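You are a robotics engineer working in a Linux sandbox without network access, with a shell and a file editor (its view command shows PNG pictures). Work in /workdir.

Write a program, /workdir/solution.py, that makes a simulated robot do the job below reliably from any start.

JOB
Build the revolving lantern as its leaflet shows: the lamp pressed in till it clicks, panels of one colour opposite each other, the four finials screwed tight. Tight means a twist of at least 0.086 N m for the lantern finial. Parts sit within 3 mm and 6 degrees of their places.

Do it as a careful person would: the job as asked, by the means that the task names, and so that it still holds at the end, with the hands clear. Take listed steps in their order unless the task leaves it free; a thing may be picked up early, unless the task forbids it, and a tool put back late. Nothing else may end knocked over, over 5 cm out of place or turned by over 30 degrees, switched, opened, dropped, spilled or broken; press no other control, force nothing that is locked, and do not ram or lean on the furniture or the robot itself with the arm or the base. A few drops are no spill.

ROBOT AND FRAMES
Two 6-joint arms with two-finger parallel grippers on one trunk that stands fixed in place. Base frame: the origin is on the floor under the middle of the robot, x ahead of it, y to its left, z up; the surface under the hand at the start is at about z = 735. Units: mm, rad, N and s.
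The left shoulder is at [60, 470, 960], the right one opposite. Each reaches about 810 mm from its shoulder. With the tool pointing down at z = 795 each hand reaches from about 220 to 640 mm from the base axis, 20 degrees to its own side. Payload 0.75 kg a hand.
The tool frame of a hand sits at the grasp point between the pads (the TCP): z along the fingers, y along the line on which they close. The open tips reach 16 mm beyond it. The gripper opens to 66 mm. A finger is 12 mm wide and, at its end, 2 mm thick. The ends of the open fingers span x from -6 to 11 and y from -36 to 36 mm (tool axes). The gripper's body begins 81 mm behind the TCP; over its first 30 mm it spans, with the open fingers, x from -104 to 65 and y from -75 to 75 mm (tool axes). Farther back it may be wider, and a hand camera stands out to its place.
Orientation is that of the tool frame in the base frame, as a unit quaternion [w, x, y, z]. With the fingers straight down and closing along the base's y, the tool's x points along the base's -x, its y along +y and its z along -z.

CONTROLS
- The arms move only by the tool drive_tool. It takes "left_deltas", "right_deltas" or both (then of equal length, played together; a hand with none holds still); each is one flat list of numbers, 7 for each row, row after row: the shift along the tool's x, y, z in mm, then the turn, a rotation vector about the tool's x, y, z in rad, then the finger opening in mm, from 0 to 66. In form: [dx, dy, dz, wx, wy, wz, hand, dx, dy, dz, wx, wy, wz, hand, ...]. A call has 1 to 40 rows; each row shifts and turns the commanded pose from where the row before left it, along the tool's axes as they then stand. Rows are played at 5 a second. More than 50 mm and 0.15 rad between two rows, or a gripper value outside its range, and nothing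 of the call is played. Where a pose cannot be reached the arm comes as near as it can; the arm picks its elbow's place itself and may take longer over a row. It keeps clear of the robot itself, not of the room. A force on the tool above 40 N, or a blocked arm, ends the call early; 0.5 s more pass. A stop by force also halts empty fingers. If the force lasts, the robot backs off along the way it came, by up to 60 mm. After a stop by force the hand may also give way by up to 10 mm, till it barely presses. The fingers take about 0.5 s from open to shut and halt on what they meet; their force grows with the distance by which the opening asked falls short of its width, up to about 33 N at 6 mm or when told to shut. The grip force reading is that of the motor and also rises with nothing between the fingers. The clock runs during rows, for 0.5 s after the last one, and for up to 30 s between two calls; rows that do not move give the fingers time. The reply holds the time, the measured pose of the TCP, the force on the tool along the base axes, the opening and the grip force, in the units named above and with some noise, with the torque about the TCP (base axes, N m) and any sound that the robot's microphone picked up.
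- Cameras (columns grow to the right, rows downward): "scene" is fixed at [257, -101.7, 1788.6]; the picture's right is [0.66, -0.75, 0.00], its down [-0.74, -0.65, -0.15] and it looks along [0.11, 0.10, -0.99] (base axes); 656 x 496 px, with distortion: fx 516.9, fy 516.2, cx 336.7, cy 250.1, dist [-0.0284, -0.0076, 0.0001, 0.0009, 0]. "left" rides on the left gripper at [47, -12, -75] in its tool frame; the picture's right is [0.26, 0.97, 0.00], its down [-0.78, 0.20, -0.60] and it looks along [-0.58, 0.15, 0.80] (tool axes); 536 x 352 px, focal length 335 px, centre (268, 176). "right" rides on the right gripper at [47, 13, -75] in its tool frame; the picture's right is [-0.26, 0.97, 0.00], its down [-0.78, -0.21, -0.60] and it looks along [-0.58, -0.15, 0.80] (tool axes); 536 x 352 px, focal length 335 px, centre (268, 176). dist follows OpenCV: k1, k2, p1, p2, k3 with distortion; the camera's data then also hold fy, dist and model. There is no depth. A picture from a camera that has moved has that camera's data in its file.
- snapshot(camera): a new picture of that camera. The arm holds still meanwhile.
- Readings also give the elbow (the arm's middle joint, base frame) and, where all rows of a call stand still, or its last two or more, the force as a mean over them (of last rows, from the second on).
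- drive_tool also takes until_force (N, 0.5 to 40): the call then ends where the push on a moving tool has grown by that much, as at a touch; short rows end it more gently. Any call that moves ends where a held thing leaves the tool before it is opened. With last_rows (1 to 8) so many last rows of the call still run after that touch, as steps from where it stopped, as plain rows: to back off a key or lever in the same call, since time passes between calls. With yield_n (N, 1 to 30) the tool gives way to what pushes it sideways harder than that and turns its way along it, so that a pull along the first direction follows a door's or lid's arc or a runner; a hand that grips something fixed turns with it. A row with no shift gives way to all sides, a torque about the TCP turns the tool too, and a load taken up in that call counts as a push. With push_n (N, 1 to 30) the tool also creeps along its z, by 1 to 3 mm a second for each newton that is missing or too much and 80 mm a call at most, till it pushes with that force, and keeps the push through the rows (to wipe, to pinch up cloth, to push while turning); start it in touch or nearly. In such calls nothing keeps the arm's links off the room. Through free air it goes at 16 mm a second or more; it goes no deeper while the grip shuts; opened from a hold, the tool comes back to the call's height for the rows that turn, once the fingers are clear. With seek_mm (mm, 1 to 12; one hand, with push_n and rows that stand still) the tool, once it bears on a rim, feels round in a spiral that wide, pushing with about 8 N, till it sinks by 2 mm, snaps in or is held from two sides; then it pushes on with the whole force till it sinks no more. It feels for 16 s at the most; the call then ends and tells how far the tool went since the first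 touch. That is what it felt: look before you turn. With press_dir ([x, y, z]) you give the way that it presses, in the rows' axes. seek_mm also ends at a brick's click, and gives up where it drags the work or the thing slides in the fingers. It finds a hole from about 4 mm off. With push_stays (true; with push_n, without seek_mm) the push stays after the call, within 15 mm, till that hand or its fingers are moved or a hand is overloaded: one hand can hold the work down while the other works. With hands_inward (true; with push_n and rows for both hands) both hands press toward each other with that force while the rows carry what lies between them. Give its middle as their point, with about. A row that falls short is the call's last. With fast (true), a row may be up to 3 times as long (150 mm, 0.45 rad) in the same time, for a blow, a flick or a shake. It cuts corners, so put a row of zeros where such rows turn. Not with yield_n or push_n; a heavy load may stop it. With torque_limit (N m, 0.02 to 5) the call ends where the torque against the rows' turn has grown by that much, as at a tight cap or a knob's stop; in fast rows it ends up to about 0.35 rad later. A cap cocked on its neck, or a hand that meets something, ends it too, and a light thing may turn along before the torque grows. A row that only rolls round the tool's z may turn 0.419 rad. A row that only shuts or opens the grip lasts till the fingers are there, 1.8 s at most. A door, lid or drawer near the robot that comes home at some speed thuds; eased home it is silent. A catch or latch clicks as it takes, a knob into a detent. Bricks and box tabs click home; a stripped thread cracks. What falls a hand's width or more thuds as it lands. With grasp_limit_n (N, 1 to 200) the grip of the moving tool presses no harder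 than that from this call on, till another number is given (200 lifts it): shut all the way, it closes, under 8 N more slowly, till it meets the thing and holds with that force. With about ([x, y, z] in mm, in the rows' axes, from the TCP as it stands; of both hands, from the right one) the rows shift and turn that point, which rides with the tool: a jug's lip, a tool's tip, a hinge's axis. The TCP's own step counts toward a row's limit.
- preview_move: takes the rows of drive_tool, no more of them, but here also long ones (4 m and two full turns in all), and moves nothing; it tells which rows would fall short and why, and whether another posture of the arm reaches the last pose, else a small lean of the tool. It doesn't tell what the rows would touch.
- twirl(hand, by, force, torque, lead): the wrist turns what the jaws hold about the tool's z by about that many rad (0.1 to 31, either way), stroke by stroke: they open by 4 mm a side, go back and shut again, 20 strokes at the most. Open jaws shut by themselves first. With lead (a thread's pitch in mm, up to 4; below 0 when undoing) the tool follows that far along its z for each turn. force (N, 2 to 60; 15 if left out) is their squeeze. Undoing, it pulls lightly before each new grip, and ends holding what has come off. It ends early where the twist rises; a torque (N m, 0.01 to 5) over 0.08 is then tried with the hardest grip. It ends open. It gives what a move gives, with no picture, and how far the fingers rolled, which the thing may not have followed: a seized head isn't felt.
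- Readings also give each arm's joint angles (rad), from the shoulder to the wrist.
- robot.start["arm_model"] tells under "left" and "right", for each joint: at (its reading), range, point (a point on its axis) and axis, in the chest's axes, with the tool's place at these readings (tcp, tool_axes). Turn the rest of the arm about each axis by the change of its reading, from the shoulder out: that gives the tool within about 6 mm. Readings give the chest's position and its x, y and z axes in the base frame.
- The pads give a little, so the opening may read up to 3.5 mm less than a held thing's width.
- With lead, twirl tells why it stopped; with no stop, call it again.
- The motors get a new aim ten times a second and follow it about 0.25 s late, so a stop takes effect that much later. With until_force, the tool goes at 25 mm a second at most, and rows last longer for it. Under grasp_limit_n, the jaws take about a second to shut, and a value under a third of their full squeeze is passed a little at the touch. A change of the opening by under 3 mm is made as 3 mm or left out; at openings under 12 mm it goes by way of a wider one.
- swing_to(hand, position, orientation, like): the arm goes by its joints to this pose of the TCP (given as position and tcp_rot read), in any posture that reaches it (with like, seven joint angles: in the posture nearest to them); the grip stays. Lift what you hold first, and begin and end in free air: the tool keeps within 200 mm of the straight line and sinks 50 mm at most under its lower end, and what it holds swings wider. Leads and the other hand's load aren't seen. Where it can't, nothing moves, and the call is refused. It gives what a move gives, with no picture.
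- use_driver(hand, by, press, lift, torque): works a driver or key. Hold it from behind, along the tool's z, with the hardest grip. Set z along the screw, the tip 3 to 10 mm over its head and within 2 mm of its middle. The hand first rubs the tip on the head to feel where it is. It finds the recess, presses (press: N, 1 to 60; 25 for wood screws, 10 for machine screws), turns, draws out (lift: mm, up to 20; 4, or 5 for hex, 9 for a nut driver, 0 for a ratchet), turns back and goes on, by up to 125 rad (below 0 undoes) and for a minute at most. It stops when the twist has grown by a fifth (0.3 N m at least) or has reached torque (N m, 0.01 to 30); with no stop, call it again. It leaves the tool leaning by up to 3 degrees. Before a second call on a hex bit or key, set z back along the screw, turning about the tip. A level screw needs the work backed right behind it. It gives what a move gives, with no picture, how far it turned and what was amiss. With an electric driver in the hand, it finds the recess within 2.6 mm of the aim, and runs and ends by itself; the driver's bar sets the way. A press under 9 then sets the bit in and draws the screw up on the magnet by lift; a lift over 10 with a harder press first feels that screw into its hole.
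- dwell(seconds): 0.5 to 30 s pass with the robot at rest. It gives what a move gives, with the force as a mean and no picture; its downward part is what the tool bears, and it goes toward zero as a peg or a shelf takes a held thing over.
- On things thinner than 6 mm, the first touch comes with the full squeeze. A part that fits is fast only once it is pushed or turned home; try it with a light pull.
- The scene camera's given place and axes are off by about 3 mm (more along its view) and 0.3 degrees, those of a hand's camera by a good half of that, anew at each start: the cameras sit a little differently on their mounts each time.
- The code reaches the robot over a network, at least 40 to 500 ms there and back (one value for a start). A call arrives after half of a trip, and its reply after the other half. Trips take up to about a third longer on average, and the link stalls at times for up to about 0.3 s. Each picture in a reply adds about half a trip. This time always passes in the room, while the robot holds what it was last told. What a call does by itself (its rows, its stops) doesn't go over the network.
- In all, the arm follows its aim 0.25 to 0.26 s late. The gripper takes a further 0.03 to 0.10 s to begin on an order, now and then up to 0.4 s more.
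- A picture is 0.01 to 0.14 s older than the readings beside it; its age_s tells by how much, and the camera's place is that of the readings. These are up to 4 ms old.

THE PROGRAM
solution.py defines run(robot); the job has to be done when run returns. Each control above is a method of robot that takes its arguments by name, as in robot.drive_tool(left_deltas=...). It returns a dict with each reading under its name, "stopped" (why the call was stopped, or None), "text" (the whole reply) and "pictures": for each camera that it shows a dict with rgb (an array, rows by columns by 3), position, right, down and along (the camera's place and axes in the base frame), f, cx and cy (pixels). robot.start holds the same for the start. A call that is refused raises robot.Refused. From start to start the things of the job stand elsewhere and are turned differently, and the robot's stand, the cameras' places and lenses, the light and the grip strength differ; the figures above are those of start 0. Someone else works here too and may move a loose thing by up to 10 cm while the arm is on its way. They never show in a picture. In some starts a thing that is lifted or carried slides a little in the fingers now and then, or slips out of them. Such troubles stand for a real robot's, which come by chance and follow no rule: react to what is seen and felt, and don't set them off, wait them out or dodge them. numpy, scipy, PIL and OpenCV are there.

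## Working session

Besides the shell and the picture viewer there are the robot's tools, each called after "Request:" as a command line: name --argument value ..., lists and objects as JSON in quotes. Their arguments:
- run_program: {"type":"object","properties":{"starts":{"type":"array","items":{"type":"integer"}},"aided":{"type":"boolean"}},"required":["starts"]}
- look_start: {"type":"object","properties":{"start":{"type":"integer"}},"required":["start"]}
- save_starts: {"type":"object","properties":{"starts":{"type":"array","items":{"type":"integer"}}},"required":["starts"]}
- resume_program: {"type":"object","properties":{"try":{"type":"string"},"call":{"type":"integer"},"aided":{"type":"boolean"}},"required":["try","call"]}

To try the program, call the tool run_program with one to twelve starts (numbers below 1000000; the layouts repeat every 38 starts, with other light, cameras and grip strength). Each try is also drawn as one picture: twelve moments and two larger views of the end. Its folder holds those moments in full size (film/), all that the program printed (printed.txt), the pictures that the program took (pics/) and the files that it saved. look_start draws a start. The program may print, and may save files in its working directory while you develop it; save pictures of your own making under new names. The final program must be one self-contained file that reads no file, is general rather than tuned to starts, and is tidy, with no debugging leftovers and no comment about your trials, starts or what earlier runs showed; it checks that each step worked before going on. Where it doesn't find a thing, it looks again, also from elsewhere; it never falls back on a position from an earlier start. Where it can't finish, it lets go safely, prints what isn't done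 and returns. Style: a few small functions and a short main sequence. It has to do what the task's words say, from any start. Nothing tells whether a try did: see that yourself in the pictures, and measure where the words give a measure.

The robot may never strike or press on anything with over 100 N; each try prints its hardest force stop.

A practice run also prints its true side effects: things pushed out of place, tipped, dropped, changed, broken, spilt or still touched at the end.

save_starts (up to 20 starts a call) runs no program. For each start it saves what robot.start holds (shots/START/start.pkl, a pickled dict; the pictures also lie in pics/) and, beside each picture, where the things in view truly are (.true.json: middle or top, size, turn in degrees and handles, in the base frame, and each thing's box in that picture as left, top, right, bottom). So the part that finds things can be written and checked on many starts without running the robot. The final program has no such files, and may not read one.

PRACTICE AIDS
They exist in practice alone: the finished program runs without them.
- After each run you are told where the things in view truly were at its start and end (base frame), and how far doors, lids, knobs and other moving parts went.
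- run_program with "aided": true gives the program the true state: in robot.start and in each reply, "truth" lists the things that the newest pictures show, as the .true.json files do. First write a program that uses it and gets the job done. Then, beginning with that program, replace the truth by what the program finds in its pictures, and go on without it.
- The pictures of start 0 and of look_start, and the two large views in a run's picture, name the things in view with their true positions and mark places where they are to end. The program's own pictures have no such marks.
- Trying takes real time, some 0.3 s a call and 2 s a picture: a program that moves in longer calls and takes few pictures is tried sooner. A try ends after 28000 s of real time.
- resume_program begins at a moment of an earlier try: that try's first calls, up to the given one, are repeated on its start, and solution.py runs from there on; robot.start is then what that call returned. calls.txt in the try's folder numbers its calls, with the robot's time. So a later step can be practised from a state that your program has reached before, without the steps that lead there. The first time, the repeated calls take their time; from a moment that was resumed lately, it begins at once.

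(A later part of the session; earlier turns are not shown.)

```bash
cd /workdir && cat src/i_handle.py src/j_pass.py
```

```text
# ---------------------------------------------------------------- taking things up and putting them down

@dataclass
class Grasp:
    arm: Arm
    tool: np.ndarray
    grip: np.ndarray
    width: float
    opening: int


def pinches(thing):
    """(point, bearing of the fingers' faces or None for any, width, cost) for the places to pinch a thing."""
    kind, along = thing.kind, thing.pose[:3, 2]
    if kind is BASE:
        walls = [thing.pose @ turn("z", a) for a in (0, 90, 180, 270)]
        return [(apply(T, (s, 50, 22)), heading(T[:3, 0]), kind.width, abs(s) / 30) for T in walls for s in (0, -18, 18)]
    if thing.upright and kind is POST:
        return [(apply(thing.pose, (0, 0, z)), heading(thing.pose[:3, k]), kind.width, abs(z - 48) / 40)
                for k in (0, 1) for z in (48, 56)]
    if thing.upright and kind is PANEL:
        return [(apply(thing.pose, (side * s, 0, z)), heading(thing.pose[:3, 0]), kind.width, s / 8)
                for s, z in ((1, 56), (12, 60), (23, 90), (34, 55), (34, 75)) for side in (-1, 1)]
    if thing.upright:
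        return [(thing.heart, None, kind.width, 0)]
    places = [(0, kind.width)] + [(-12, 28), (9, 28), (26, 18), (47, 3), (63, 9)] * (kind is LAMP)
    return [(thing.heart + s * along, heading(along), width, abs(s) / 15) for s, width in places]


def postures(shop, thing, arm, tilts, skews, rolls):
    """(cost, pinch frame, the same without its skew, width, opening) for ways to take the thing, plainest first."""
    options = []
    for point, facing, width, cost in pinches(thing):
        ways = [(b, 0) for b in range(0, 360, 15)] if facing is None else \
            itertools.product((facing, facing + 180), skews)
        for (bearing, skew), tilt, roll in itertools.product(ways, tilts, rolls):
            frame = pointing(point, bearing + skew, tilt, roll)
            q = arm.solve(frame @ shift(z=-10))
            if q is not None:
                effort = cost + abs(skew) / 20 + abs(tilt) / 45 + abs(roll) / 12 + strain(q) + shop.whim()
                opening = min(66, round(width + 13 + abs(skew) / 5))
                options.append((effort, frame, pointing(point, bearing, tilt, roll), width, opening))
    return sorted(options, key=lambda o: o[0])


def grasps(shop, thing, arm, tilts, skews=(0,), rolls=(0,), obstacles=None):
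    """The grasps that the arm can reach by a free approach, the plainest first."""
    obstacles = obstacles or shop.obstacles(thing)
    for _, frame, straight, width, opening in postures(shop, thing, arm, tilts, skews, rolls):
        tips = apply(frame, box(6.3, opening / 2 + 2.2, (16, 16)))
        short = (shop.top_at(tips + circle(5, 0, 4)[:, None]) + 2 - tips[:, 2]).max() / -frame[2, 2]
        for back in (max(short, 6), max(short, 13)) if short < 14.5 else ():
            if fits(arm, [frame @ shift(z=-back - d) for d in (0, 23, 46, 70)], opening, obstacles, thing):
                yield Grasp(arm, frame @ shift(z=-back), inv(straight @ shift(z=-back)) @ thing.pose, width, opening)
                break


def fits(arm, poses, opening, obstacles, thing=None):
    """Whether the arm reaches each pose with its gripper clear; only its tips may come close to a top or the thing."""
    gripper = gripper_shape(arm.side, opening)
    return all(arm.solve(T, 0.01) is not None for T in poses) and all(
        clearance(gripper, T, obstacles[2:], 5) > 4 and clearance(gripper, T, obstacles[:2], 5) > 1.2
        and (thing is None or clearance(gripper, T, [thing.body], 5) > 1) for T in poses)


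def site(shop):
    """Where the lantern is built: on the board, close to the right arm and in view of the left."""
    y = max(BOARD[0, 1] + 78, -215 - shop.bench.pose[1, 3])
    return pose(apply(shop.bench.pose, (max(BOARD[0, 0] + 78, 335 - shop.bench.pose[0, 3]), y, 0)),
                shop.bench.pose[:3, :3])


def landings(shop, thing, grasp, attitude):
    """(cost, pose) for the free, level places where the grasp can set the thing down, the handiest first."""
    arm, kind, obstacles, options = grasp.arm, thing.kind, shop.obstacles(thing), []
    spots = apply(shop.bench.pose, [(x, y, 0) for x in range(-50, 300, 25) for y in range(-720, 120, 25)])
    spots[:, 2] = shop.top_at(spots)
    obstacles += [(TOWER, site(shop))] * (arm is shop.right)
    around = obstacles[2:]
    for shape, at in around:
        spots = spots[shape.depth(apply(inv(at), spots + 8 * UP)) > 38]
    outward = (spots - SHOULDER["right"]) * (1, 1, 0)
    far = np.linalg.norm(outward, axis=1)
    for yaw in range(0, 360, 15):
        T = turn("z", yaw) @ attitude
        T = shift(*-apply(T, kind.heart)[:2], -apply(T, kind.shape.corners)[:, 2].min()) @ T
        foot = spots[:, None] + apply(T, kind.shape.corners[::5]) + unit(apply(T, kind.shape.corners[::5])) * 12
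        level = (np.ptp(shop.top_at(foot), axis=1) == 0) & (apply(inv(shop.bench.pose), foot)[..., 0].min(1) > -76)
        wrist = apply(T @ inv(grasp.grip), (0, 0, -HAND)) + spots - SHOULDER[arm.side]
        cost = np.abs(far - 370) / 70 + np.abs(spots[:, 1] + 480) / 200
        if T[2, 2] < 0.5:
            cost += np.abs(unit(outward) @ T[:3, 2] - np.where(far < 440, 1, -1))
        options += [(c, pose(s) @ T) for c, s, w in zip(cost[level], spots[level], wrist[level]) if w @ w < 592 ** 2]
    for cost, T in sorted(options, key=lambda o: o[0]):
        tool = T @ inv(grasp.grip)
        q = arm.solve(tool, 0.02)
        way = [tool, shift(z=45) @ tool, tool @ shift(z=-35), tool @ shift(z=-70)]
        if q is not None and strain(q) < 0.9 and clearance(kind.shape, T, around) > 26 \
                and clearance(kind.shape, shift(z=12) @ T, obstacles[1:2]) > 11 and fits(arm, way, grasp.opening, obstacles):
            yield cost, T


def raising_grasps(shop, thing, obstacles=None):
    """Grasps of a lying thing at half a right angle, from its top end, so that it can be set on its foot."""
    for grasp in grasps(shop, thing, shop.right, (45, -45), obstacles=obstacles):
        if abs(angle(grasp.tool[:3, 2], -thing.pose[:3, 2]) - 45) < 9 and grasp.width == thing.kind.width:
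            yield grasp


def plan_standing_up(shop, thing):
    for grasp in raising_grasps(shop, thing):
        for _, goal in landings(shop, thing, grasp, np.eye(4)):
            return grasp, goal
    return None


def any_grasps(shop, thing):
    """Grasps by either hand: first from a coarse choice of attitudes, then from a fine one."""
    widest = 90 if thing.kind is FINIAL else 45
    coarse = ((0, 15, -15, 30, -30, 45, -45, 53, -52, 60), (0, 10, -10, 20, -20, 32, -32, 45, -45, 60, -60, 75, -75, 90),
              (0, 12, -12, 24, -24))
    fine = (range(-58, 63, 4), range(-87, 88, 6), range(-32, 33, 8))
    for (tilts, skews, rolls), arm in itertools.product((coarse, fine), (shop.right, shop.left)):
        yield from itertools.islice(grasps(shop, thing, arm, tilts, [s for s in skews if abs(s) <= widest], rolls), 20)


def plan_fetching(shop, thing):
    """Any grasp, and a place from which the right arm gets on better."""
    attitude, obstacles = np.eye(4) if thing.upright else turn("y", 90), shop.obstacles(thing)
    for grasp in any_grasps(shop, thing):
        for _, goal in itertools.islice(landings(shop, thing, grasp, attitude), 12):
            there = Thing(thing.kind, goal)
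            if grasp.arm is shop.right and not there.upright:
                onward = raising_grasps(shop, there, obstacles)
            else:
                onward = grasps(shop, there, shop.right, (0, 20, -20) if grasp.arm is shop.left else (0,), obstacles=obstacles)
            if np.linalg.norm(there.heart - thing.heart) > 20 and any(onward):
                return grasp, goal
    raise NoWay(f"no way to take the {thing.kind.name}")


def reach_and_close(arm, thing, tool, width, within):
    """Go in along the fingers and shut them; if they don't meet the thing's width, go back."""
    before, opening = arm.pose, arm.opening
    try:
        arm.line(tool @ shift(z=-28))
        arm.line(tool, step=8)
        arm.settle(tool, within, 3)
        arm.set_opening(0, grasp_limit_n=thing.kind.squeeze)
        if not max(width - 6, 0.4) < arm.width < width + 9:
            raise Trouble(f"the fingers missed the {thing.kind.name}")
    except Trouble:
        arm.set_opening(opening)
        arm.line(before)
        raise


def pick(shop, thing, grasp):
    arm, heart = grasp.arm, thing.heart
    shop.travel(arm, grasp.tool @ shift(z=-70), grasp.opening, rest=1)
    thing.astray = not shop.confirm(arm.view(), thing)
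    if thing.astray:
        raise Trouble(f"the {thing.kind.name} isn't where it was")
    tool = pose((thing.heart - heart) * (1, 1, 0)) @ grasp.tool
    reach_and_close(arm, thing, tool, grasp.width, 1.3)
    slip = inv(arm.pose) @ tool[:, 3]
    arm.held, arm.grip = thing, shift(slip[0], 0, slip[2]) @ grasp.grip


def let_go(arm, opening, back=70):
    arm.held = None
    arm.set_opening(opening)
    arm.line(arm.pose @ shift(z=-back))


def put_down(shop, arm, T, opening):
    shop.travel(arm, shift(z=45) @ T @ inv(arm.grip), rest=1)
    before = arm.grip
    arm.check_grip(arm.view())
    tool = T @ inv(arm.grip)
    if arm.solve(tool) is None:
        tool = T @ inv(before)
    arm.line(shift(z=8) @ tool)
    arm.line(shift(z=-0.5) @ tool, step=4, trust=0)
    thing = arm.held
    let_go(arm, opening)
    thing.pose = T


def carry(shop, thing, grasp, goal):
    pick(shop, thing, grasp)
    grasp.arm.line(grasp.arm.pose @ shift(z=-70), step=15)
    put_down(shop, grasp.arm, goal, grasp.opening)
    shop.setbacks = 0


def unload(shop, arm):
    """Set what the hand holds down at a free place."""
    thing = arm.held
    grasp = Grasp(arm, arm.pose, arm.grip, arm.width, min(66, round(arm.width + 14)))
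    attitude = np.eye(4) if thing.upright and thing.kind not in (POST, PANEL) else thing.kind.rests[-1]
    for _, goal in landings(shop, thing, grasp, attitude):
        return put_down(shop, arm, goal, grasp.opening)
    raise NoWay(f"no place to put the {thing.kind.name}")


def plumb_grasp(shop, thing):
    """A grasp from straight above that will still be free when the lantern has grown, or None."""
    obstacles = shop.obstacles(thing) + [(TOWER, site(shop))] * (thing.kind in (ROOF, FINIAL))
    return next(grasps(shop, thing, shop.right, (0,), obstacles=obstacles), None) if thing.upright else None


def in_the_way(shop, thing):
    return clearance(BASE.shape, site(shop), [thing.body], 60) < 22


def next_move(shop, thing):
    """The carry that brings the thing closer to standing within the right arm's reach; None once it does."""
    if thing.upright:
        handy = angle(thing.pose[:3, 2], UP) < 4 and plumb_grasp(shop, thing) and not in_the_way(shop, thing)
        return None if handy else plan_fetching(shop, thing)
    return plan_standing_up(shop, thing) or plan_fetching(shop, thing)


def make_handy(shop, thing):
    """Stand the thing up where the right hand can take it from straight above."""
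    for arm in shop.arms:
        if arm.held:
            unload(shop, arm)
    for _ in range(6):
        shop.locate(thing)
        move = next_move(shop, thing)
        if move is None:
            return
        carry(shop, thing, *move)
    raise Trouble(f"the {thing.kind.name} didn't come to stand")


def plan_base_move(shop, base):
    for grasp in grasps(shop, base, shop.right, (0, 15, 30, -15, 45, -30), (0, 15, -15, 30, -30)):
        for yaw in sorted(range(0, 360, 90), key=lambda a: abs(wrap(a - heading(base.pose[:3, 0])))):
            goal = site(shop) @ turn("z", yaw)
            way = [shift(z=up) @ goal @ inv(grasp.grip) for up in (0, 45)]
            if fits(shop.right, way, grasp.opening, shop.obstacles(base)):
                return grasp, goal
    raise Trouble("no way to take the base")


# ---------------------------------------------------------------- from the racks to the right hand

MEETINGS = [(400, -130, 950), (340, -130, 950), (420, -180, 950), (330, -60, 950)]


def top_grips(kind):
    """Poses of a post or a panel in the hand that holds it by its top, the straight ones first."""
    height, yaws = (98, range(0, 360, 90)) if kind is POST else (100, (0, 180))
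    return [inv(pointing((0, 0, height), yaw, tilt)) for tilt in (0, 12, -12, 24, -24) for yaw in yaws]


def meeting(shop, thing, left_grip, right_grip, apart=11, leans=(0,)):
    """A pose of the thing at which both hands can hold it at once, or None."""
    (left, right), opening, options = shop.arms, round(thing.kind.width + 13), []
    grippers = [(gripper_shape("left", opening), inv(left_grip)), (gripper_shape("right", opening), inv(right_grip))]
    if clearance(*grippers[0], grippers[1:]) < apart:
        return None
    for point, yaw, lean in itertools.product(MEETINGS, range(0, 360, 15), leans):
        T = pose(point) @ turn("z", yaw) @ turn("y", lean) @ shift(z=-50)
        qs = [arm.solve(T @ inv(grip) @ shift(z=-back), 0.1 - back / 1000)
              for arm, grip in ((left, left_grip), (right, right_grip)) for back in (0, 70)]
        if all(q is not None for q in qs):
            options.append((strain(qs[0]) + strain(qs[2]), T, qs[0], qs[2]))
    for _, T, left_joints, right_joints in sorted(options, key=lambda o: o[0])[:8]:
        there = left.bodies(left_joints, opening)[:2]
        if min(clearance(*body, there) for body in right.bodies(right_joints, opening)[:2]) > apart - 1 \
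                and all(clearance(*body, shop.obstacles(thing)) > 20 for body in there + [(thing.kind.shape, T)]):
            return T
    return None


def plan_passing(shop, thing, grips):
    """A grasp by the left hand from which the right hand can take the thing with one of the grips.

    Fingers that come at a skew may reach only a little way over the thing, or they would wedge it in its holder.
    """
    obstacles = shop.obstacles(thing)
    tilts = [sign * tilt for tilt in (75, 68, 60, 52, 45) for sign in (-1, 1)]
    for skew in (0, 4, 8, 12, 18):
        for grasp in grasps(shop, thing, shop.left, tilts, {skew, -skew}):
            beside = apply(grasp.grip, thing.kind.shape.sparse)
            beside = beside[np.abs(beside[:, 0]) < 11 - beside[:, 2] / 3]
            if (16 - beside[:, 2].min()) * skew < 400 \
                    and fits(shop.left, [shift(z=up) @ grasp.tool for up in (15, 30)], grasp.opening, obstacles) \
                    and any(meeting(shop, thing, grasp.grip, grip) is not None for grip in grips):
                return grasp
    raise NoWay(f"no way to pass the {thing.kind.name} from hand to hand")


def take_out(shop, thing, grips):
    """The left hand takes the thing by its side, rights it in its holder and lifts it out; rocks it if it sticks."""
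    if thing.astray:
        shop.locate(thing)
    arm, grasp = shop.left, plan_passing(shop, thing, grips)
    pick(shop, thing, grasp)
    lean = thing.pose[:3, 2] * (1, 1, 0) * (arm.pose[2, 3] - thing.pose[2, 3]) * thing.upright
    racked, low = thing.pose, pose(-lean) @ arm.pose
    for aside in [np.zeros(3), *circle(3, 0, 4)]:
        arm.line(pose(aside) @ low, trust=0)
        arm.line(pose(aside + 32 * UP) @ low, step=8, trust=0)
        NOTE("lift", lean, gap(low, arm.pose)[:3], arm.reply["left_contact_force"])
        if gap(low, arm.pose)[2] > 24:
            return
    arm.line(low, trust=0)
    let_go(arm, grasp.opening)
    thing.pose, thing.astray = racked, True
    raise Trouble(f"the {thing.kind.name} sticks in its holder")


def hold_out(shop, thing, grips):
    """The left hand takes the thing to where the right hand can get it. Gives the grip with which it can."""
    for leans, apart, grip in itertools.product(((0,), (-50, -25, 25, 50)), (11, 7), grips):
        T = meeting(shop, thing, shop.left.grip, grip, apart, leans)
        if T is not None:
            shop.travel(shop.left, T @ inv(shop.left.grip))
            return grip
    raise NoWay(f"the hands can't meet at the {thing.kind.name}")


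def pass_over(shop, thing, seats):
    """The left hand gives the thing to the right hand, which looks how it hangs and takes it by its top."""
    (left, right), opening = shop.arms, thing.kind.width + 13

    def effort(grip):
        ways = [right.solve(shop.base.pose @ seat @ inv(grip), 0.05) for seat in seats]
        return min([strain(q) for q in ways if q is not None], default=99) + angle(grip[:3, 2], -UP) / 20

    grips = sorted((grip for grip in top_grips(thing.kind) if effort(grip) < 9), key=effort)
    if left.held is not thing:
        take_out(shop, thing, grips)
    grip, planned = hold_out(shop, thing, grips), left.grip
    across = heading(left.pose[:3, 1])
    shop.aim_across(right, thing.heart, (across, across + 180), left.bodies())
    if not left.check_grip(right.view(), (3, 2, 3, 1.5, 4, 1.5), left.bodies()[:1]):
        raise Trouble(f"the {thing.kind.name} doesn't show in the left hand")
    if distance_apart(thing.kind, planned, left.grip) > 8:
        grip = hold_out(shop, thing, grips)
    shop.travel(right, thing.pose @ inv(grip) @ shift(z=-60), opening, rest=1)
    _, thing.pose = best_fit(right.view(), thing, left.pose, (1, 2.5, 1, 1, 0.5, 1), left.bodies()[:1])
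    NOTE("fine", gap(np.eye(4), inv(left.pose) @ thing.pose @ inv(left.grip)))
    left.hold(thing)
    reach_and_close(right, thing, thing.pose @ inv(grip), thing.kind.width, 1)
    right.hold(thing)
    let_go(left, opening + 8)
```

```bash
cd /workdir && cat src/k_fit.py src/l_screw.py src/m_main.py
```

```text
# ---------------------------------------------------------------- fitting parts to the lantern

ON_BOARD = (2, 2, 1.2, 0.4, 0.4, 0.7)
PECKS = [(0, 0)] * 4 + [tuple(circle(1.3, 0, 8)[k, :2]) for k in (0, 4, 2, 6, 1, 5, 3, 7)]


def frame_of(shop):
    """The base and the parts that sit firmly on it, as one thing, and the bodies of the other things."""
    parts = [t for t in shop.mounted() if t.kind in (BASE, POST, ROOF)]
    shape = Shape([s for t in parts for s in moved(t.seat, t.kind.shape.solids)],
                  [line for t in parts for line in moved(t.seat, t.kind.shape.lines)])
    lantern = Thing(Kind("lantern", shape, BASE.marks, BASE.rests, heart=BASE.heart), shop.base.pose)
    return lantern, [t.body for t in shop.resting(*parts)]


def find_lantern(shop):
    """Measure where the lantern stands, with a free hand; if it has been moved, hunt for it."""
    lantern, before = frame_of(shop)[0], shop.base.pose
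    arms = [arm for arm in shop.arms[::-1] if not arm.held][:1]
    for distance, span in ((330, 40), (480, 140)):
        view = shop.look_at(apply(before, (0, 0, 80)), distance, arms or None, but=shop.mounted())
        lantern.pose = search(view, lantern.kind, lantern.kind.rests, before[:3, 3], span)[0][1]
        lantern.pose = lantern.pose @ turn("z", 90 * round(heading((inv(lantern.pose) @ before)[:3, 0]) / 90))
        found, T = best_fit(view, lantern, pose(lantern.heart), (5, 5, 1, 0.5, 0.5, 4), shop.obstacles(*shop.mounted()))
        if found > 0.45:
            return shop.move_lantern(T)
    raise Trouble("the lantern wasn't found")


def tool_over(shop, seat, up, aside=(0, 0)):
    return shop.base.pose @ seat @ shift(*aside, up) @ inv(shop.right.grip)


def watch(shop, seat, entry, bearing):
    """Bring the left hand's camera to look across the lantern at the seat's mouth, about along the bearing."""
    way = [joints_for("right", tool_over(shop, seat, up)) for up in (0, entry + 30)]
    shop.aim_across(shop.left, apply(shop.base.pose @ seat, (0, 0, entry + 15)), [bearing],
                    [body for q in way for body in shop.right.bodies(q)])


def measure(shop):
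    """Fit the part in the right hand, and the lantern, to new pictures by both hands."""
    arm, (lantern, around) = shop.right, frame_of(shop)
    own, side = arm.view(), shop.left.view()
    side.hand += arm.bodies()[:1]
    part, size = Thing(arm.held.kind, arm.held.pose), arm.held.kind.shape.radius
    side.camera = shop.side_fix @ side.camera
    found, seen = best_fit(side, lantern, pose(lantern.heart), (4, 4, 2, 0.7, 0.7, 2), around + [part.body])
    if found < 0.4:
        raise Trouble("the lantern isn't where it was")
    lantern.pose = shift(*seen[:2, 3], BOARD_Z) @ turn("z", heading(seen[:3, 0]))
    side.camera = lantern.pose @ inv(seen) @ side.camera
    _, slid = arm.fit_held(side, around=around + [lantern.body])
    if distance_apart(part.kind, slid, part.pose) > 4:
        part.pose = slid
    found, _ = refine([own, side], [(part, arm.pose, (1.5, 0.5, 2, size / 90, size / 25, size / 70)),
                                    (lantern, pose(lantern.heart), ON_BOARD)], around, (3, 2, 2, 1.5, 1.5))
    if found[0] < part.kind.faint + 0.06:
        raise Trouble(f"the {part.kind.name} sits askew in the hand")
    shop.side_fix = side.camera @ inv(shop.left.pose @ shop.left.mount)
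    arm.held.pose = part.pose
    arm.hold(arm.held)
    shop.move_lantern(lantern.pose)


def height_over(shop, seat):
    """How far the highest corner of the held part's foot is above its place."""
    corners = shop.right.held.kind.shape.corners
    foot = corners[corners[:, 2] < corners[:, 2].min() + 0.1]
    height = (apply(inv(shop.base.pose @ seat) @ shop.right.held.pose, foot) - foot)[:, 2].max()
    NOTE("height", round(height, 1), gap(tool_over(shop, seat, 0), shop.right.pose))
    return height


def easiest(shop, seat, step):
    """The seat, turned by so many steps that it suits the right arm best."""
    def effort(seat):
        q = shop.right.solve(tool_over(shop, seat, 0))
        return 99 if q is None else strain(q)

    return min((seat @ turn("z", a) for a in range(0, 360, step)), key=effort)


def lower_home(shop, seat):
    """Lower the part till it bears on its seat; if it sticks, press a little harder. Gives whether it got there."""
    for depth in (2, 5):
        shop.right.press(tool_over(shop, seat, 0), depth)
        if height_over(shop, seat) > 2:
            measure(shop)
        if height_over(shop, seat) < 2.5:
            return True
    return False


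def press_home(shop, seat):
    """Press harder and harder till a click is heard. Gives whether it was."""
    arm = shop.right
    for depth in range(2, 19, 2):
        if any("snap" in sound or "click" in sound for sound in arm.sounds):
            return True
        arm.press(tool_over(shop, seat, 0), depth, step=4)
        NOTE("press", depth, gap(tool_over(shop, seat, 0), arm.pose))
    return False


def peck(shop, seat, entry, aside):
    """Line the part up just over the seat's mouth and lower it. Gives whether both cameras show that it entered."""
    arm, probe = shop.right, min(5, entry + 1)
    arm.line(tool_over(shop, seat, entry + 5, aside), step=6)
    measure(shop)
    arm.settle(tool_over(shop, seat, entry + 4, aside), 1.3, 2, arm.grip[:3, 3])
    arm.line(tool_over(shop, seat, entry - probe, aside), step=3, trust=0)
    NOTE("peck", np.round(aside, 1), gap(tool_over(shop, seat, entry - probe), arm.pose))
    measure(shop)
    return height_over(shop, seat) < entry - min(probe, entry) / 2


def set_in(shop, seat, entry, finish=lower_home, bearing=-60, above=30, dodge=0):
    """Feel the part in the right hand into its seat, which it begins to enter `entry` mm above it.

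    On its way down to there it keeps `dodge` mm beside its line.
    """
    arm = shop.right
    shop.travel(arm, tool_over(shop, seat, entry + above, (0, dodge)))
    watch(shop, seat, entry, bearing)
    measure(shop)
    arm.sounds.clear()
    try:
        if dodge:
            arm.line(tool_over(shop, seat, entry + 5, (0, dodge)), step=10)
            measure(shop)
            arm.settle(tool_over(shop, seat, entry + 5, (0, dodge)), 1, 2, arm.grip[:3, 3])
        if not any(peck(shop, seat, entry, aside) and finish(shop, seat) for aside in PECKS):
            raise Trouble(f"the {arm.held.kind.name} didn't go in")
    except Trouble:
        if arm.held:
            arm.line(tool_over(shop, seat, entry + above), step=10)
        raise


def check_seated(shop, part):
    found, T = best_fit(shop.right.view(), part, pose(part.heart), (2, 2, 1, 2, 2, 2), shop.obstacles(part)[1:])
    NOTE("left", part.kind.name, round(found, 2), gap(part.pose, T))
    if found < 0.3:
        part.seat, part.astray = None, True
        raise Trouble(f"the {part.kind.name} didn't stay in its place")


def release(shop, seat, back=60):
    """Take the push off the part, leave it in its seat and see that it stays there."""
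    arm, part = shop.right, shop.right.held
    arm.line(arm.pose, trust=0)
    shop.mount(part, seat)
    let_go(arm, min(66, part.kind.width + 13), back)
    part.pose = shop.base.pose @ seat
    check_seated(shop, part)


# ---------------------------------------------------------------- screwing a finial down

ROOF_TOP, THREAD, PITCH = 144.0, 4.2, 0.8
STROKE, MOST_RUN = 1.5 * np.pi, 75
TWISTS = (0.1, 0.12, 0.12)
WIDE, FIRM = 44.0, 15.3


def over_stud(shop, finial, wrist):
    """The tool's pose on the finial's axis with the tips just clear of the roof and the last joint at an angle."""
    arm = shop.right
    q = joints_for(arm.side, shop.base.pose @ pointing((*finial.seat[:2, 3], ROOF_TOP + 20), 0))
    return tool_at(arm.side, np.r_[q[:5], wrist + arm.offsets[5]])


def sight_finial(shop, finial):
    """Whether the finial shows on its stud; if so, the lantern is taken to stand where that puts it."""
    view = shop.right.view()
    _, T = best_fit(view, finial, pose(finial.heart), (3, 3, 0.3, 0.5, 0.5, 0.1))
    pixels = view.covered(moved(T, FINIAL.shape.solids), 0) & ~view.blind
    NOTE("sight", gap(finial.pose, T)[:3].round(1), pixels.sum(), view.colours["gold"][pixels].mean())
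    if view.colours["gold"][pixels].sum() < 0.6 * max(pixels.sum(), 300):
        return False
    shop.move_lantern(shift(*gap(finial.pose, T)[:2]) @ shop.base.pose)
    return True


def open_round(shop, finial):
    shop.right.opening = WIDE
    shop.right.line(over_stud(shop, finial, shop.right.read[5]), rest=1)


def grip_anew(shop, finial):
    """Swing back by three quarters of a turn: the fingers then shut across their last grip and centre the finial."""
    arm = shop.right
    open_round(shop, finial)
    arm.roll(-STROKE / 2 - arm.read[5])
    if not sight_finial(shop, finial):
        raise Trouble("the finial doesn't show between the fingers")
    arm.settle(over_stud(shop, finial, arm.read[5]), 1, 3)
    arm.set_opening(0, grasp_limit_n=FINIAL.squeeze)
    if arm.width < FIRM:
        raise Trouble("the fingers missed the finial on its stud")
    arm.press(over_stud(shop, finial, arm.read[5]), 2.5)


def come_back_to(shop, finial):
    """Bring the fingers round a finial that is on its stud already."""
    shop.travel(shop.right, over_stud(shop, finial, -STROKE / 2) @ shift(z=-45), WIDE, rest=1)
    if not sight_finial(shop, finial):
        finial.seat = None
        raise Trouble("the finial didn't stay on its stud")
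    shop.right.line(over_stud(shop, finial, -STROKE / 2), step=10)
    grip_anew(shop, finial)


def screw_tight(shop, finial):
    """Turn stroke by stroke, slowly near the roof, till the twist stops the wrist again and again at one place."""
    arm, run, stops = shop.right, 0, 0
    while stops < len(TWISTS):
        if run > MOST_RUN:
            raise Trouble("the finial doesn't get tight")
        if arm.read[5] > STROKE / 2 - 0.2 or arm.width < FIRM:
            grip_anew(shop, finial)
        before, rise = arm.read[5], finial.seat[2, 3] - ROOF_TOP
        pace = 0.04 if stops else 0.1 if rise < 1 else 0.4
        through = arm.roll(STROKE / 2 - before, pace, torque_limit=TWISTS[stops])
        turned = arm.read[5] - before
        run += max(turned, 0.2)
        shop.mount(finial, shift(z=-min(rise, PITCH * turned / 2 / np.pi)) @ finial.seat)
        stops = 0 if through or arm.width < FIRM else stops + 1 if turned < 0.4 else 1
        NOTE("roll", round(run, 2), stops, round(turned, 2), arm.width, apply(inv(finial.pose), arm.pose[:3, 3]))


# ---------------------------------------------------------------- the steps of the job

def survey(shop):
    find_racks_and_base(shop)
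    calibrate(shop)
    find_loose_parts(shop)


def set_base(shop):
    base = shop.base
    if shop.right.held is base:
        put_down(shop, shop.right, min((site(shop) @ turn("z", a) for a in range(0, 360, 90)),
                                       key=lambda T: angle(T[:3, 0], base.pose[:3, 0])), 27)
    for thing in shop.loose(ROOF, DRUM, LAMP, FINIAL):
        if in_the_way(shop, thing):
            make_handy(shop, thing)
    shop.locate(base, [shop.right])
    if np.linalg.norm(gap(base.pose, site(shop))[:2]) > 15 or abs(wrap(heading(base.pose[:3, 0]), 90)) > 8:
        carry(shop, base, *plan_base_move(shop, base))
        shop.locate(base, [shop.right])
    base.pose = base.pose @ turn("z", -90 * round(heading(base.pose[:3, 0]) / 90))
    base.seat = np.eye(4)


def lay_out(shop):
    """Stand the loose parts within reach; one that is hemmed in by the racks waits till they are empty."""
    for thing in shop.loose(ROOF, DRUM, LAMP, FINIAL):
        attempt(shop, functools.partial(make_handy, thing=thing))


def take_from_above(shop, kind):
    thing, arm = shop.loose(kind)[0], shop.right
    if arm.held is not thing:
        make_handy(shop, thing)
        pick(shop, thing, plumb_grasp(shop, thing))
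        arm.line(shift(z=50) @ arm.pose, step=12)
    return thing


def fit_lamp(shop):
    take_from_above(shop, LAMP)
    seat = easiest(shop, shift(z=12.5), 15)
    set_in(shop, seat, 7.7, press_home)
    release(shop, seat, 90)


def fit_drum(shop):
    take_from_above(shop, DRUM)
    seat = easiest(shop, shift(z=39), 15)
    set_in(shop, seat, 9.5, above=75)
    release(shop, seat)


def free_seat(shop, kind, seats):
    taken = [t.seat[:2, 3] for t in shop.mounted() if t.kind is kind]
    return next(s for s in seats if all(np.linalg.norm(s[:2, 3] - place) > 9 for place in taken))


def fit_post(shop):
    post = shop.loose(POST)[0]
    seat = free_seat(shop, POST, [turn("z", a) @ shift(50, 50, 31) @ turn("z", 180) for a in (0, 90, 180, 270)])
    if shop.right.held is not post:
        pass_over(shop, post, [seat])
    set_in(shop, seat, 18)
    release(shop, seat)


def fit_panel(shop):
    panel = shop.loose(PANEL)[0]
    seat = free_seat(shop, PANEL, [turn("z", a) @ shift(0, 50, 31) for a in ((180, 0) if panel.red else (90, 270))])
    if shop.right.held is not panel:
        pass_over(shop, panel, [seat, seat @ turn("z", 180)])
    seat = easiest(shop, seat, 180)
    set_in(shop, seat, 105, bearing=-80 if panel.red else -35, dodge=7)
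    release(shop, seat)


def fit_roof(shop):
    take_from_above(shop, ROOF)
    seat = easiest(shop, shift(z=136), 90)
    set_in(shop, seat, 16)
    release(shop, seat)


def start_finial(shop):
    """Put a finial on a free stud, with the fingers so turned that the side camera sees between them."""
    finial = take_from_above(shop, FINIAL)
    seat = free_seat(shop, FINIAL, [turn("z", a) @ shift(50, 50, ROOF_TOP + THREAD) for a in (0, 180, 90, 270)])
    seat = seat @ turn("z", -85 - heading(tool_over(shop, seat, 0)[:3, 0]))
    set_in(shop, seat, 3.8, bearing=-85)
    shop.mount(finial, seat)


def tighten_finial(shop):
    arm = shop.right
    if shop.newest.seat is None:
        start_finial(shop)
    finial = shop.newest
    if arm.held is finial:
        arm.held = None
    else:
        come_back_to(shop, finial)
    screw_tight(shop, finial)
    open_round(shop, finial)
    arm.line(arm.pose @ shift(z=-45))
    if not sight_finial(shop, finial):
        raise Trouble("the tightened finial doesn't show")


STEPS = [("find the parts", survey), ("set the base ready", set_base), ("lay out the parts", lay_out),
         ("tell the panels apart", sight_racks), ("press in the lamp", fit_lamp), ("hang the drum", fit_drum), *[("set in a post", fit_post)] * 4,
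         *[("slide in a panel", fit_panel)] * 4, ("lay on the roof", fit_roof),
         *[("put a finial on", start_finial), ("screw a finial tight", tighten_finial)] * 4]


def draw_back(shop, arm):
    """If the hand is close to something: open and draw it back, or lift the part that it holds."""
    if shop.room(arm, arm.joints, shop.obstacles() + shop.other(arm).bodies()) < 12:
        if not arm.held:
            arm.set_opening(min(66, max(arm.width + 14, 32)))
        arm.line(shift(z=40) @ arm.pose if arm.held else arm.pose @ shift(z=-50), step=12)


def recover(shop):
    """After trouble, get the hands free and see where the lantern stands."""
    for arm in shop.arms[::-1] if shop.bench else ():
        with contextlib.suppress(Trouble):
            draw_back(shop, arm)
    if shop.mounted():
        with contextlib.suppress(Trouble):
            if shop.right.held:
                shop.park(shop.right)
            find_lantern(shop)


def attempt(shop, step):
    """Try a step till it works or the setbacks grow too many. Gives whether it worked."""
    shop.setbacks = 0
    for _ in range(12):
        try:
            step(shop)
            return True
        except Trouble as trouble:
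            print("trouble:", trouble)
            NOTE("TROUBLE", trouble)
            recover(shop)
            shop.setbacks += 3 if isinstance(trouble, NoWay) else 1
            if shop.setbacks > 5:
                break
    return False


def leave(shop):
    """Set down what the hands still hold and take them out of the way."""
    for arm in shop.arms if shop.bench else ():
        with contextlib.suppress(Trouble):
            if arm.held:
                unload(shop, arm)
            shop.park(arm)


def run(robot):
    shop, steps = Workshop(robot), list(STEPS)
    while steps and attempt(shop, steps[0][1]):
        steps.pop(0)
    leave(shop)
    print("not done: " + ", ".join(name for name, _ in steps) if steps else "the lantern is built")
```

```bash
cd /workdir && cat h.py rig.py t3.py t6.py last.sh ed.py; cat rp.py
```

```text
import sys,pickle,glob,json,time,os
sys.path.insert(0,'/workdir')
for _f in sorted(glob.glob('/workdir/src/*.py')): exec(compile(open(_f).read(),_f,'exec'))
def NOTE(*a): pass
np.set_printoptions(precision=2,suppress=True,linewidth=170)
from mont import mont
def draw(view,things,s=2,gamma=.8,roi=None,around=(),col=(0,255,0),blind=False):
    im=(view.layers['light'][...,::-1]/255.)**(2*gamma)*255
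    if blind: im[view.blind]*=[1.8,1,1]
    im=cv2.resize(im.clip(0,255).astype(np.uint8),None,fx=s,fy=s,interpolation=cv2.INTER_CUBIC)
    for t in things:
        i=showing(view,t,[o.body for o in things if o is not t]+list(around))
        if len(i):
          for u in view.project(apply(t.pose,t.kind.shape.points[i])):
            x,y=np.round((u+.5)*s-.5).astype(int); im[max(y,0):y+2,max(x,0):x+2]=col
    if roi: x,y,w,h=[int(a*s) for a in roi]; im=im[max(y,0):y+h,max(x,0):x+w]
    return im
def desc(T): return '(%.1f %.1f %.1f | yaw %.1f lean %.1f>%.0f)'%(*T[:3,3],heading(T[:3,0]),angle(T[:3,2],UP),heading(T[:3,2]))
"""dev harness: logging robot, state save/restore"""
import sys; sys.path.insert(0,'/workdir')
import h
from h import *
class Log:
    def __init__(s,robot): s.r=robot; s.start=robot.start; s.Refused=robot.Refused; s.n=0; s.t=robot.start.get('time_s',0); s.npic=0; s.truth=None
    def __getattr__(s,name):
        def call(**k):
            r=getattr(s.r,name)(**k); s.n+=1; s.t=r.get('time_s',s.t)
            if r.get('truth'): s.truth=r['truth']
            extra={a:b for a,b in r.items() if not a.startswith(('left','right','chest')) and a not in('text','pictures','time_s','truth','stops so far') and not a.startswith('stopped in') and b}
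            if extra: say('  >>',name,extra)
            open('replies.txt','a').write('#%d %s %s\n%s\n'%(s.n,name,{a:(b if 'deltas' not in a else len(b)//7) for a,b in k.items()},r['text']))
            return r
        return call
LOG=None; VIEWS=[]
def say(*a): print('[%d %.0fs]'%(LOG.n,LOG.t),*a,file=open('log.txt','a'))
_vi=View.__init__
def _init(self,picture,camera,hand=()):
    _vi(self,picture,camera,hand); self.picture=picture; self.no=LOG.n if LOG else 0
View.__init__=_init
def pack(shop): return dict(n=LOG.n,newest=shop.things.index(shop.newest) if shop.newest else None,things=[(t.kind.name,t.pose,{k:v for k,v in vars(t).items() if k not in('kind','pose')}) for t in shop.things],bench=None if shop.bench is None else shop.bench.pose,shift=shop.scene_shift,fix=shop.side_fix,
    arms=[dict(offsets=a.offsets,mount=a.mount,opening=a.opening,held=shop.things.index(a.held) if a.held else None,grip=a.grip,aim=a.aim,read=a.read,width=a.width) for a in shop.arms])
KINDS={k.name:k for k in (BASE,ROOF,DRUM,LAMP,FINIAL,POST,PANEL,BENCH,RACKS)}
def unpack(shop,d):
    shop.things=[Thing(KINDS[n],T) for n,T,_ in d['things']]; shop.bench=Thing(BENCH,d['bench']); shop.scene_shift=d['shift']; shop.side_fix=d.get('fix',np.eye(4))
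    for t,e in zip(shop.things,d['things']): vars(t).update(e[2])
    if d.get('newest') is not None: shop.newest=shop.things[d['newest']]
    for a,e in zip(shop.arms,d['arms']): vars(a).update(e); a.held=None if e['held'] is None else shop.things[e['held']]
def save(shop,tag): pickle.dump(pack(shop),open('state_%s.pkl'%tag,'wb')); say('SAVED',tag)
SHOP=[None]
h.NOTE=lambda *a: say('NOTE',*[x*[1,1,1,57.3,57.3,57.3] if np.shape(x)==(6,) else x for x in a],SHOP[0].right.reply['right_contact_force'])
def keep(view,tag,things=(),around=()):
    if LOG is None: return
    os.makedirs('v',exist_ok=True); name='v/%04d_%s'%(view.no,tag)
    pickle.dump(dict(picture={k:v for k,v in view.picture.items() if k!='rgb'},png=cv2.imencode('.jpg',view.picture['rgb'],[1,97,cv2.IMWRITE_JPEG_SAMPLING_FACTOR,cv2.IMWRITE_JPEG_SAMPLING_FACTOR_444])[1],camera=view.camera,hand=[(round(2*np.abs(s.corners[:,1]).min()-1),T) for s,T in view.hand],state=pack(SHOP[0]),things=[(t.kind.name,t.pose) for t in things]),open(name+'.pkl','wb'))
class R0: start=pickle.load(open('/workdir/shots/0/start.pkl','rb'))
def loadview(f):
    d=pickle.load(open(f,'rb')); d['picture']['rgb']=cv2.imdecode(d['png'],1)
    v=View(d['picture'],d['camera'],[(finger_shape(w),T) for w,T in d['hand']])
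    for s,T in v.hand: v.blind|=v.covered(moved(T,fingers(d['hand'][0][0],root=box(27,(4,32),(-46,-50)))),2)
    shop=Workshop(R0)
    if d['state']['bench'] is not None: unpack(shop,d['state'])
    things=[Thing(frame_of(shop)[0].kind if n=='lantern' else KINDS[n],T) for n,T in d['things']]
    return v,shop,things
_refine=h.refine
def refine_(views,free,around=(),*a,**k):
    before=[t.pose for t,_,_ in free]; r=_refine(views,free,around,*a,**k)
    if LOG and sys._getframe(1).f_code.co_name!='best_fit':
        for v in views: keep(v,free[0][0].kind.name.replace(' ',''),[t for t,_,_ in free],around)
        say('  fit v%s'%[v.no for v in views],'; '.join('%s %.2f %s d%s'%(t.kind.name,q,desc(t.pose),(inv(F)[:3,:3]@(t.heart-apply(b,t.kind.heart))).round(1)) for (t,F,_),q,b in zip(free,r[0],before)))
    return r
h.refine=refine_
_bf=h.best_fit
def bf(view,thing,frame,slack,around=(),starts=None):
    f,T=_bf(view,thing,frame,slack,around,starts)
    if LOG and 'measure' not in (sys._getframe(1).f_code.co_name,sys._getframe(2).f_code.co_name): keep(view,'b'+thing.kind.name,[Thing(thing.kind,T)]); say('  fit v%d %s %.2f %s d%s'%(view.no,thing.kind.name,f,desc(T),(apply(T,thing.kind.heart)-thing.heart).round(1)))
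    return f,T
h.best_fit=bf
_search=h.search
def search_(view,kind,*a,**k):
    r=_search(view,kind,*a,**k)
    if LOG:
        say('  search v%d'%view.no,kind.name,' '.join('%.2f'%s for s,_ in r[:4]),desc(r[0][1]))
        if r[0][0]<.55 or view.size[0]>600: keep(view,'s'+kind.name,[Thing(kind,r[0][1])])
    return r
h.search=search_
def begin(robot,state=None,n=0):
    global LOG
    LOG=Log(robot); LOG.n=n; shop=Workshop(LOG); SHOP[0]=shop
    if state: unpack(shop,pickle.load(open(glob.glob('/workdir/runs/%03d_*/state_%s.pkl'%state)[0],'rb')))
    return shop
def of(shop,kind): return [t for t in shop.things if t.kind is kind]

import functools,traceback
def brief(x):
    if isinstance(x,Thing): return x.kind.name+str(x.heart.round(0))
    if isinstance(x,Arm): return x.side
    if isinstance(x,Grasp): return 'G(%s %s tilt%.0f w%.0f)'%(x.arm.side,x.tool[:3,3].round(1),angle(x.tool[:3,2],-UP),x.width)
    if isinstance(x,np.ndarray) and x.shape==(4,4): return desc(x)
    if isinstance(x,(tuple,list)) and len(x)>=3: return '..'
    if isinstance(x,(tuple,list)): return '('+', '.join(map(brief,x))+')'
    if isinstance(x,Workshop): return ''
    return str(x)[:60]
def trace(*names):
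    for name in names:
        def w(f,name=name):
            @functools.wraps(f)
            def g(*a,**k):
                say('>',name,*map(brief,a),*['%s=%s'%(n,brief(v)) for n,v in k.items()]); t0=time.process_time()
                try: r=f(*a,**k)
                except Trouble as e: say('!',name,e); raise
                say('<',name,brief(r),*['%s w%.1f f%.0f'%(x.side,x.width,x.reply[x.side+'_gripper_force']) for x in a if isinstance(x,Arm)],'cpu%.0f'%(time.process_time()-t0)); return r
            return g
        setattr(h,name,w(getattr(h,name)))

def drive(robot,resume=None,until=99):
    """resume=(run,start,step index)"""
    global LOG
    shop=begin(robot); k=0
    if resume:
        d=pickle.load(open('/workdir/runs/%03d_start%d/state_%d.pkl'%resume,'rb')); unpack(shop,d); LOG.n=d['n']; k=resume[2]
    trace('pick','next_move','plan_base_move','plan_passing')
    f=h.fit_arms
    def fa(*a):
        r=f(*a); FA[:]=[desc(r[0]),r[1].round(1)]; return r
    h.fit_arms=fa
    try:
        while k<min(until,len(STEPS)):
            say('=== STEP',k,STEPS[k][0],'cpu',round(time.process_time()))
            ok=attempt(shop,STEPS[k][1])
            if k==0: say('cal',*FA,[np.degrees(a.offsets).round(1) for a in shop.arms],[(t.kind.name,t.heart.round()) for t in shop.things[8:]])
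            if not ok: say('FAILED',STEPS[k][0]); break
            k+=1; save(shop,k)
        if until>50: leave(shop); say('DONE' if k>=len(STEPS) else 'LEFT')
    except Exception:
        say('CRASH',traceback.format_exc())
FA=[]
from h import *
from tr import truth
class R:
    start=pickle.load(open('shots/0/start.pkl','rb'))
def world(i):
    shop=Workshop(R); TT=truth(i)
    P=sorted([t['centre'] for t in TT if 'post' in t['name']],key=lambda c:c[1]); Q=sorted([t['centre'] for t in TT if 'panel' in t['name']])
    yaw=np.median([t['yaw'] for t in TT if 'panel' in t['name']])+90
    B=shift(Q[-1][0],Q[-1][1],744)@turn('z',yaw)@shift(-246.5,-90.2); shop.bench=Thing(BENCH,B)
    shop.things=[Thing(POST,B@T) for T in POST_HOLDERS]+[Thing(PANEL,B@T) for T in PANEL_HOLDERS]
    for k in (BASE,ROOF,DRUM,LAMP,FINIAL):
        for t in TT:
            if t['name'].endswith(k.name):
                tilt=t['tilt'] if t['tilt']>45 else 0
                T=pose(t['centre'])@turn('z',t['yaw'])@turn('y',90 if 70<tilt<100 else tilt)@pose(-k.shape.middle); th=Thing(k,T)
                th.pose=shift(z=shop.top_at(apply(T,k.shape.corners)).max()-apply(T,k.shape.corners)[:,2].min())@T; shop.things.append(th)
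    return shop
def handy(shop,t):
    o=t.kind.name[0]
    try:
        for n in range(5):
            m=next_move(shop,t)
            if m is None: break
            o+=' %s%d'%(m[0].arm.side[0].upper(),angle(m[0].tool[:3,2],-UP)+.5)+('w%d'%m[0].width if m[0].width!=t.kind.width else ''); t.pose=m[1]
        else: o+=' LOOP'
    except Trouble as e: o+=' FAIL'
    return o
if __name__=='__main__':
  for i in list(map(int,sys.argv[1:])) or range(38):
    shop=world(i); out=[]; t0=time.time(); base=shop.things[8]
    loose=sorted(shop.things[9:],key=lambda t:(t.kind is not LAMP,np.linalg.norm(t.heart-SHOULDER['right'])))
    first=[t for t in loose if in_the_way(shop,t)]
    out+=[handy(shop,t) for t in first]
    try: g,base.pose=plan_base_move(shop,base); out.append('BASE %d'%angle(g.tool[:3,2],-UP))
    except Trouble: out.append('BASE FAIL')
    out+=[handy(shop,t) for t in loose if t not in first]
    late=[t for t,o in zip([t for t in loose if t not in first],out[len(first)+1:]) if 'FAIL' in o or 'LOOP' in o]
    shop.things=shop.things[8:]; out+=['LATE '+handy(shop,t) for t in late]
    print(i,'|'.join(out),'%.0fs'%(time.time()-t0),flush=True)
from t3 import *
def top(shop,hl=(),s=.55):
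    im=np.full((int(560*s),int(1300*s),3),255,np.uint8)
    def px(p): return np.c_[(600-p[:,1])*s,(760-p[:,0])*s].astype(np.int32)
    for t in [shop.bench]+shop.things:
        for so in t.solids: cv2.polylines(im,[cv2.convexHull(px(so))],True,(0,0,255) if t in hl else (0,0,0),1)
    cv2.polylines(im,[cv2.convexHull(px(apply(site(shop),BASE.shape.corners)))],True,(0,160,0),1)
    for sh in SHOULDER.values(): cv2.circle(im,tuple(px(sh[None])[0]),int(605*s),(255,150,0),1)
    return im
if __name__=='__main__':
  ims=[]
  for i in list(map(int,sys.argv[1:])):
    shop=world(i); base=shop.things[8]; bad=[]
    loose=sorted(shop.things[9:],key=lambda t:np.linalg.norm(t.heart-SHOULDER['right']))
    first=[t for t in loose if in_the_way(shop,t)]
    for t in first: handy(shop,t)
    g,base.pose=plan_base_move(shop,base)
    for t in loose:
        if t not in first:
            p=t.pose; o=handy(shop,t)
            if 'FAIL' in o or 'LOOP' in o: bad.append(t); print(i,o,desc(p),desc(t.pose))
    im=top(shop,bad); cv2.putText(im,str(i),(5,20),0,.7,(0,0,0),2); ims.append(im)
    shop.things=shop.things[8:]
    for t in bad: print('   empty racks:',handy(shop,t))
  mont(ims,'v/a.png',2)
#!/bin/bash
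# usage: last.sh run-prefix [grep -v pattern]; env N W
d=$(ls -dt /workdir/runs/$1*/ | head -1); echo $d; grep -Ev "${2:-  search|  fit|NOTE roll|SAVED}" $d/log.txt | cut -c1-${W:-220} | tail -${N:-60}
def sub(p,*pairs):
    p='/workdir/'+p; s=open(p).read()
    for a,b in pairs:
        assert a in s,(p,a); s=s.replace(a,b)
    open(p,'w').write(s)
def cut(p,a,b,new):
    p='/workdir/'+p; s=open(p).read(); i=s.index(a); j=s.index(b,i) if b else len(s)
    open(p,'w').write(s[:i]+new+s[j:])
"""replay the two-view measures of a run: python rp.py RUN starts steps"""
from rig import *
import re,h
def sequences(run,start):
    d='/workdir/runs/%03d_start%d/'%(run,start); step=None; seq=[]; out=[]
    for l in open(d+'log.txt'):
        m=re.search(r'=== STEP (\d+)',l)
        if m or 'TROUBLE' in l:
            if seq: out.append((step,seq,bool(m))); seq=[]
            if m: step=int(m[1])
        m=re.search(r'fit v\[(\d+), (\d+)\] (\w+) ',l)
        if m: seq.append([d+'v/%04d_%s.pkl'%(int(m[k]),m[3]) for k in (1,2)])
    if seq: out.append((step,seq,False))
    return out
def fake(arm,f,e):
    d=pickle.load(open(f,'rb')); d['picture']['rgb']=cv2.imdecode(d['png'],1); arm.width=e['width']; arm.opening=e['opening']
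    class R:
        def snapshot(s,camera): return {'pictures':{camera:d['picture']}}
    arm.robot=R(); return d
SEATS={'lamp':[shift(z=12.5)],'drum':[shift(z=39)],'roof':[shift(z=136)],'post':[turn('z',a)@shift(50,50,31) for a in (0,90,180,270)],'panel':[turn('z',a)@shift(0,50,31) for a in (0,90,180,270)],'finial':[turn('z',a)@shift(50,50,148.2) for a in (0,90,180,270)]}
def rel(kind,base,T):
    foot=apply(T,(0,0,kind.shape.corners[:,2].min()))
    r=[apply(inv(base@s),foot)-(0,0,kind.shape.corners[:,2].min()) for s in SEATS[kind.name]]
    return min(r,key=lambda p:np.hypot(*p[:2]))
def replay(seq,show=None):
    st=pickle.load(open(seq[0][0],'rb'))['state']; shop=Workshop(R0); unpack(shop,st); out=[]
    for fo,fs in seq:
        st=pickle.load(open(fo,'rb'))['state']; d=fake(shop.right,fo,st['arms'][1]); fake(shop.left,fs,st['arms'][0]); k=shop.right.held.kind
        old=rel(k,d['things'][1][1],d['things'][0][1])
        try: h.measure(shop); new=rel(k,shop.base.pose,shop.right.held.pose)
        except Trouble as e: new=np.full(3,np.nan); print(fo[-30:],e)
        out.append((int(fo.split('/')[-1][:4]),old,new,shop.right.grip.copy(),shop.base.pose.copy(),LAST[0]))
        if show is not None: show(out[-1][0],LAST[1],LAST[2])
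    return k.name,out
LAST=[None]*3; _r=h.refine
def r_(views,free,*a,**k):
    r=_r(views,free,*a,**k)
    if len(views)>1: LAST[:]=r[0],views,[Thing(t.kind,t.pose) for t,_,_ in free]
    return r
h.refine=r_; h.NOTE=lambda *a:None
def job(a):
    run,s,step,seq,ok=a
    return (s,step,ok,*replay(seq[:2]+seq[2:][-6:]))
if __name__=='__main__':
    import multiprocessing as mp
    cv2.setNumThreads(1)
    run=int(sys.argv[1]); steps=eval(sys.argv[3])
    jobs=[(run,s,*q) for s in eval(sys.argv[2]) for q in sequences(run,s) if q[0] in steps]
    res=mp.Pool(2).map(job,jobs,1); pickle.dump(res,open('rp.pkl','wb'))
    for name in SEATS:
        R=[r for r in res if r[3]==name]
        if not R: continue
        ins=np.array([np.r_[o[1],o[2]] for r in R if r[2] for o in r[4][-(1 if name=='lamp' else 2):]])
        dg=np.array([gap(a[3],b[3]) for r in R for a,b in zip(r[4][1:],r[4][2:])])*[1,1,1,57,57,57]
        db=np.array([gap(a[4],b[4]) for r in R for a,b in zip(r[4][1:],r[4][2:])])*[1,1,1,57,57,57]
        f=np.array([o[5] for r in R for o in r[4]])
        print(name,len(ins),'old rms',np.sqrt((ins[:,:2]**2).mean(0)),'max %.1f'%np.hypot(*ins[:,:2].T).max(),'new rms',np.sqrt(np.nanmean(ins[:,3:5]**2,0)),'max %.1f'%np.nanmax(np.hypot(*ins[:,3:5].T)),'\n    dgrip',dg.std(0),'dbase',db.std(0),'found',f.mean(0),f.min(0))
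```

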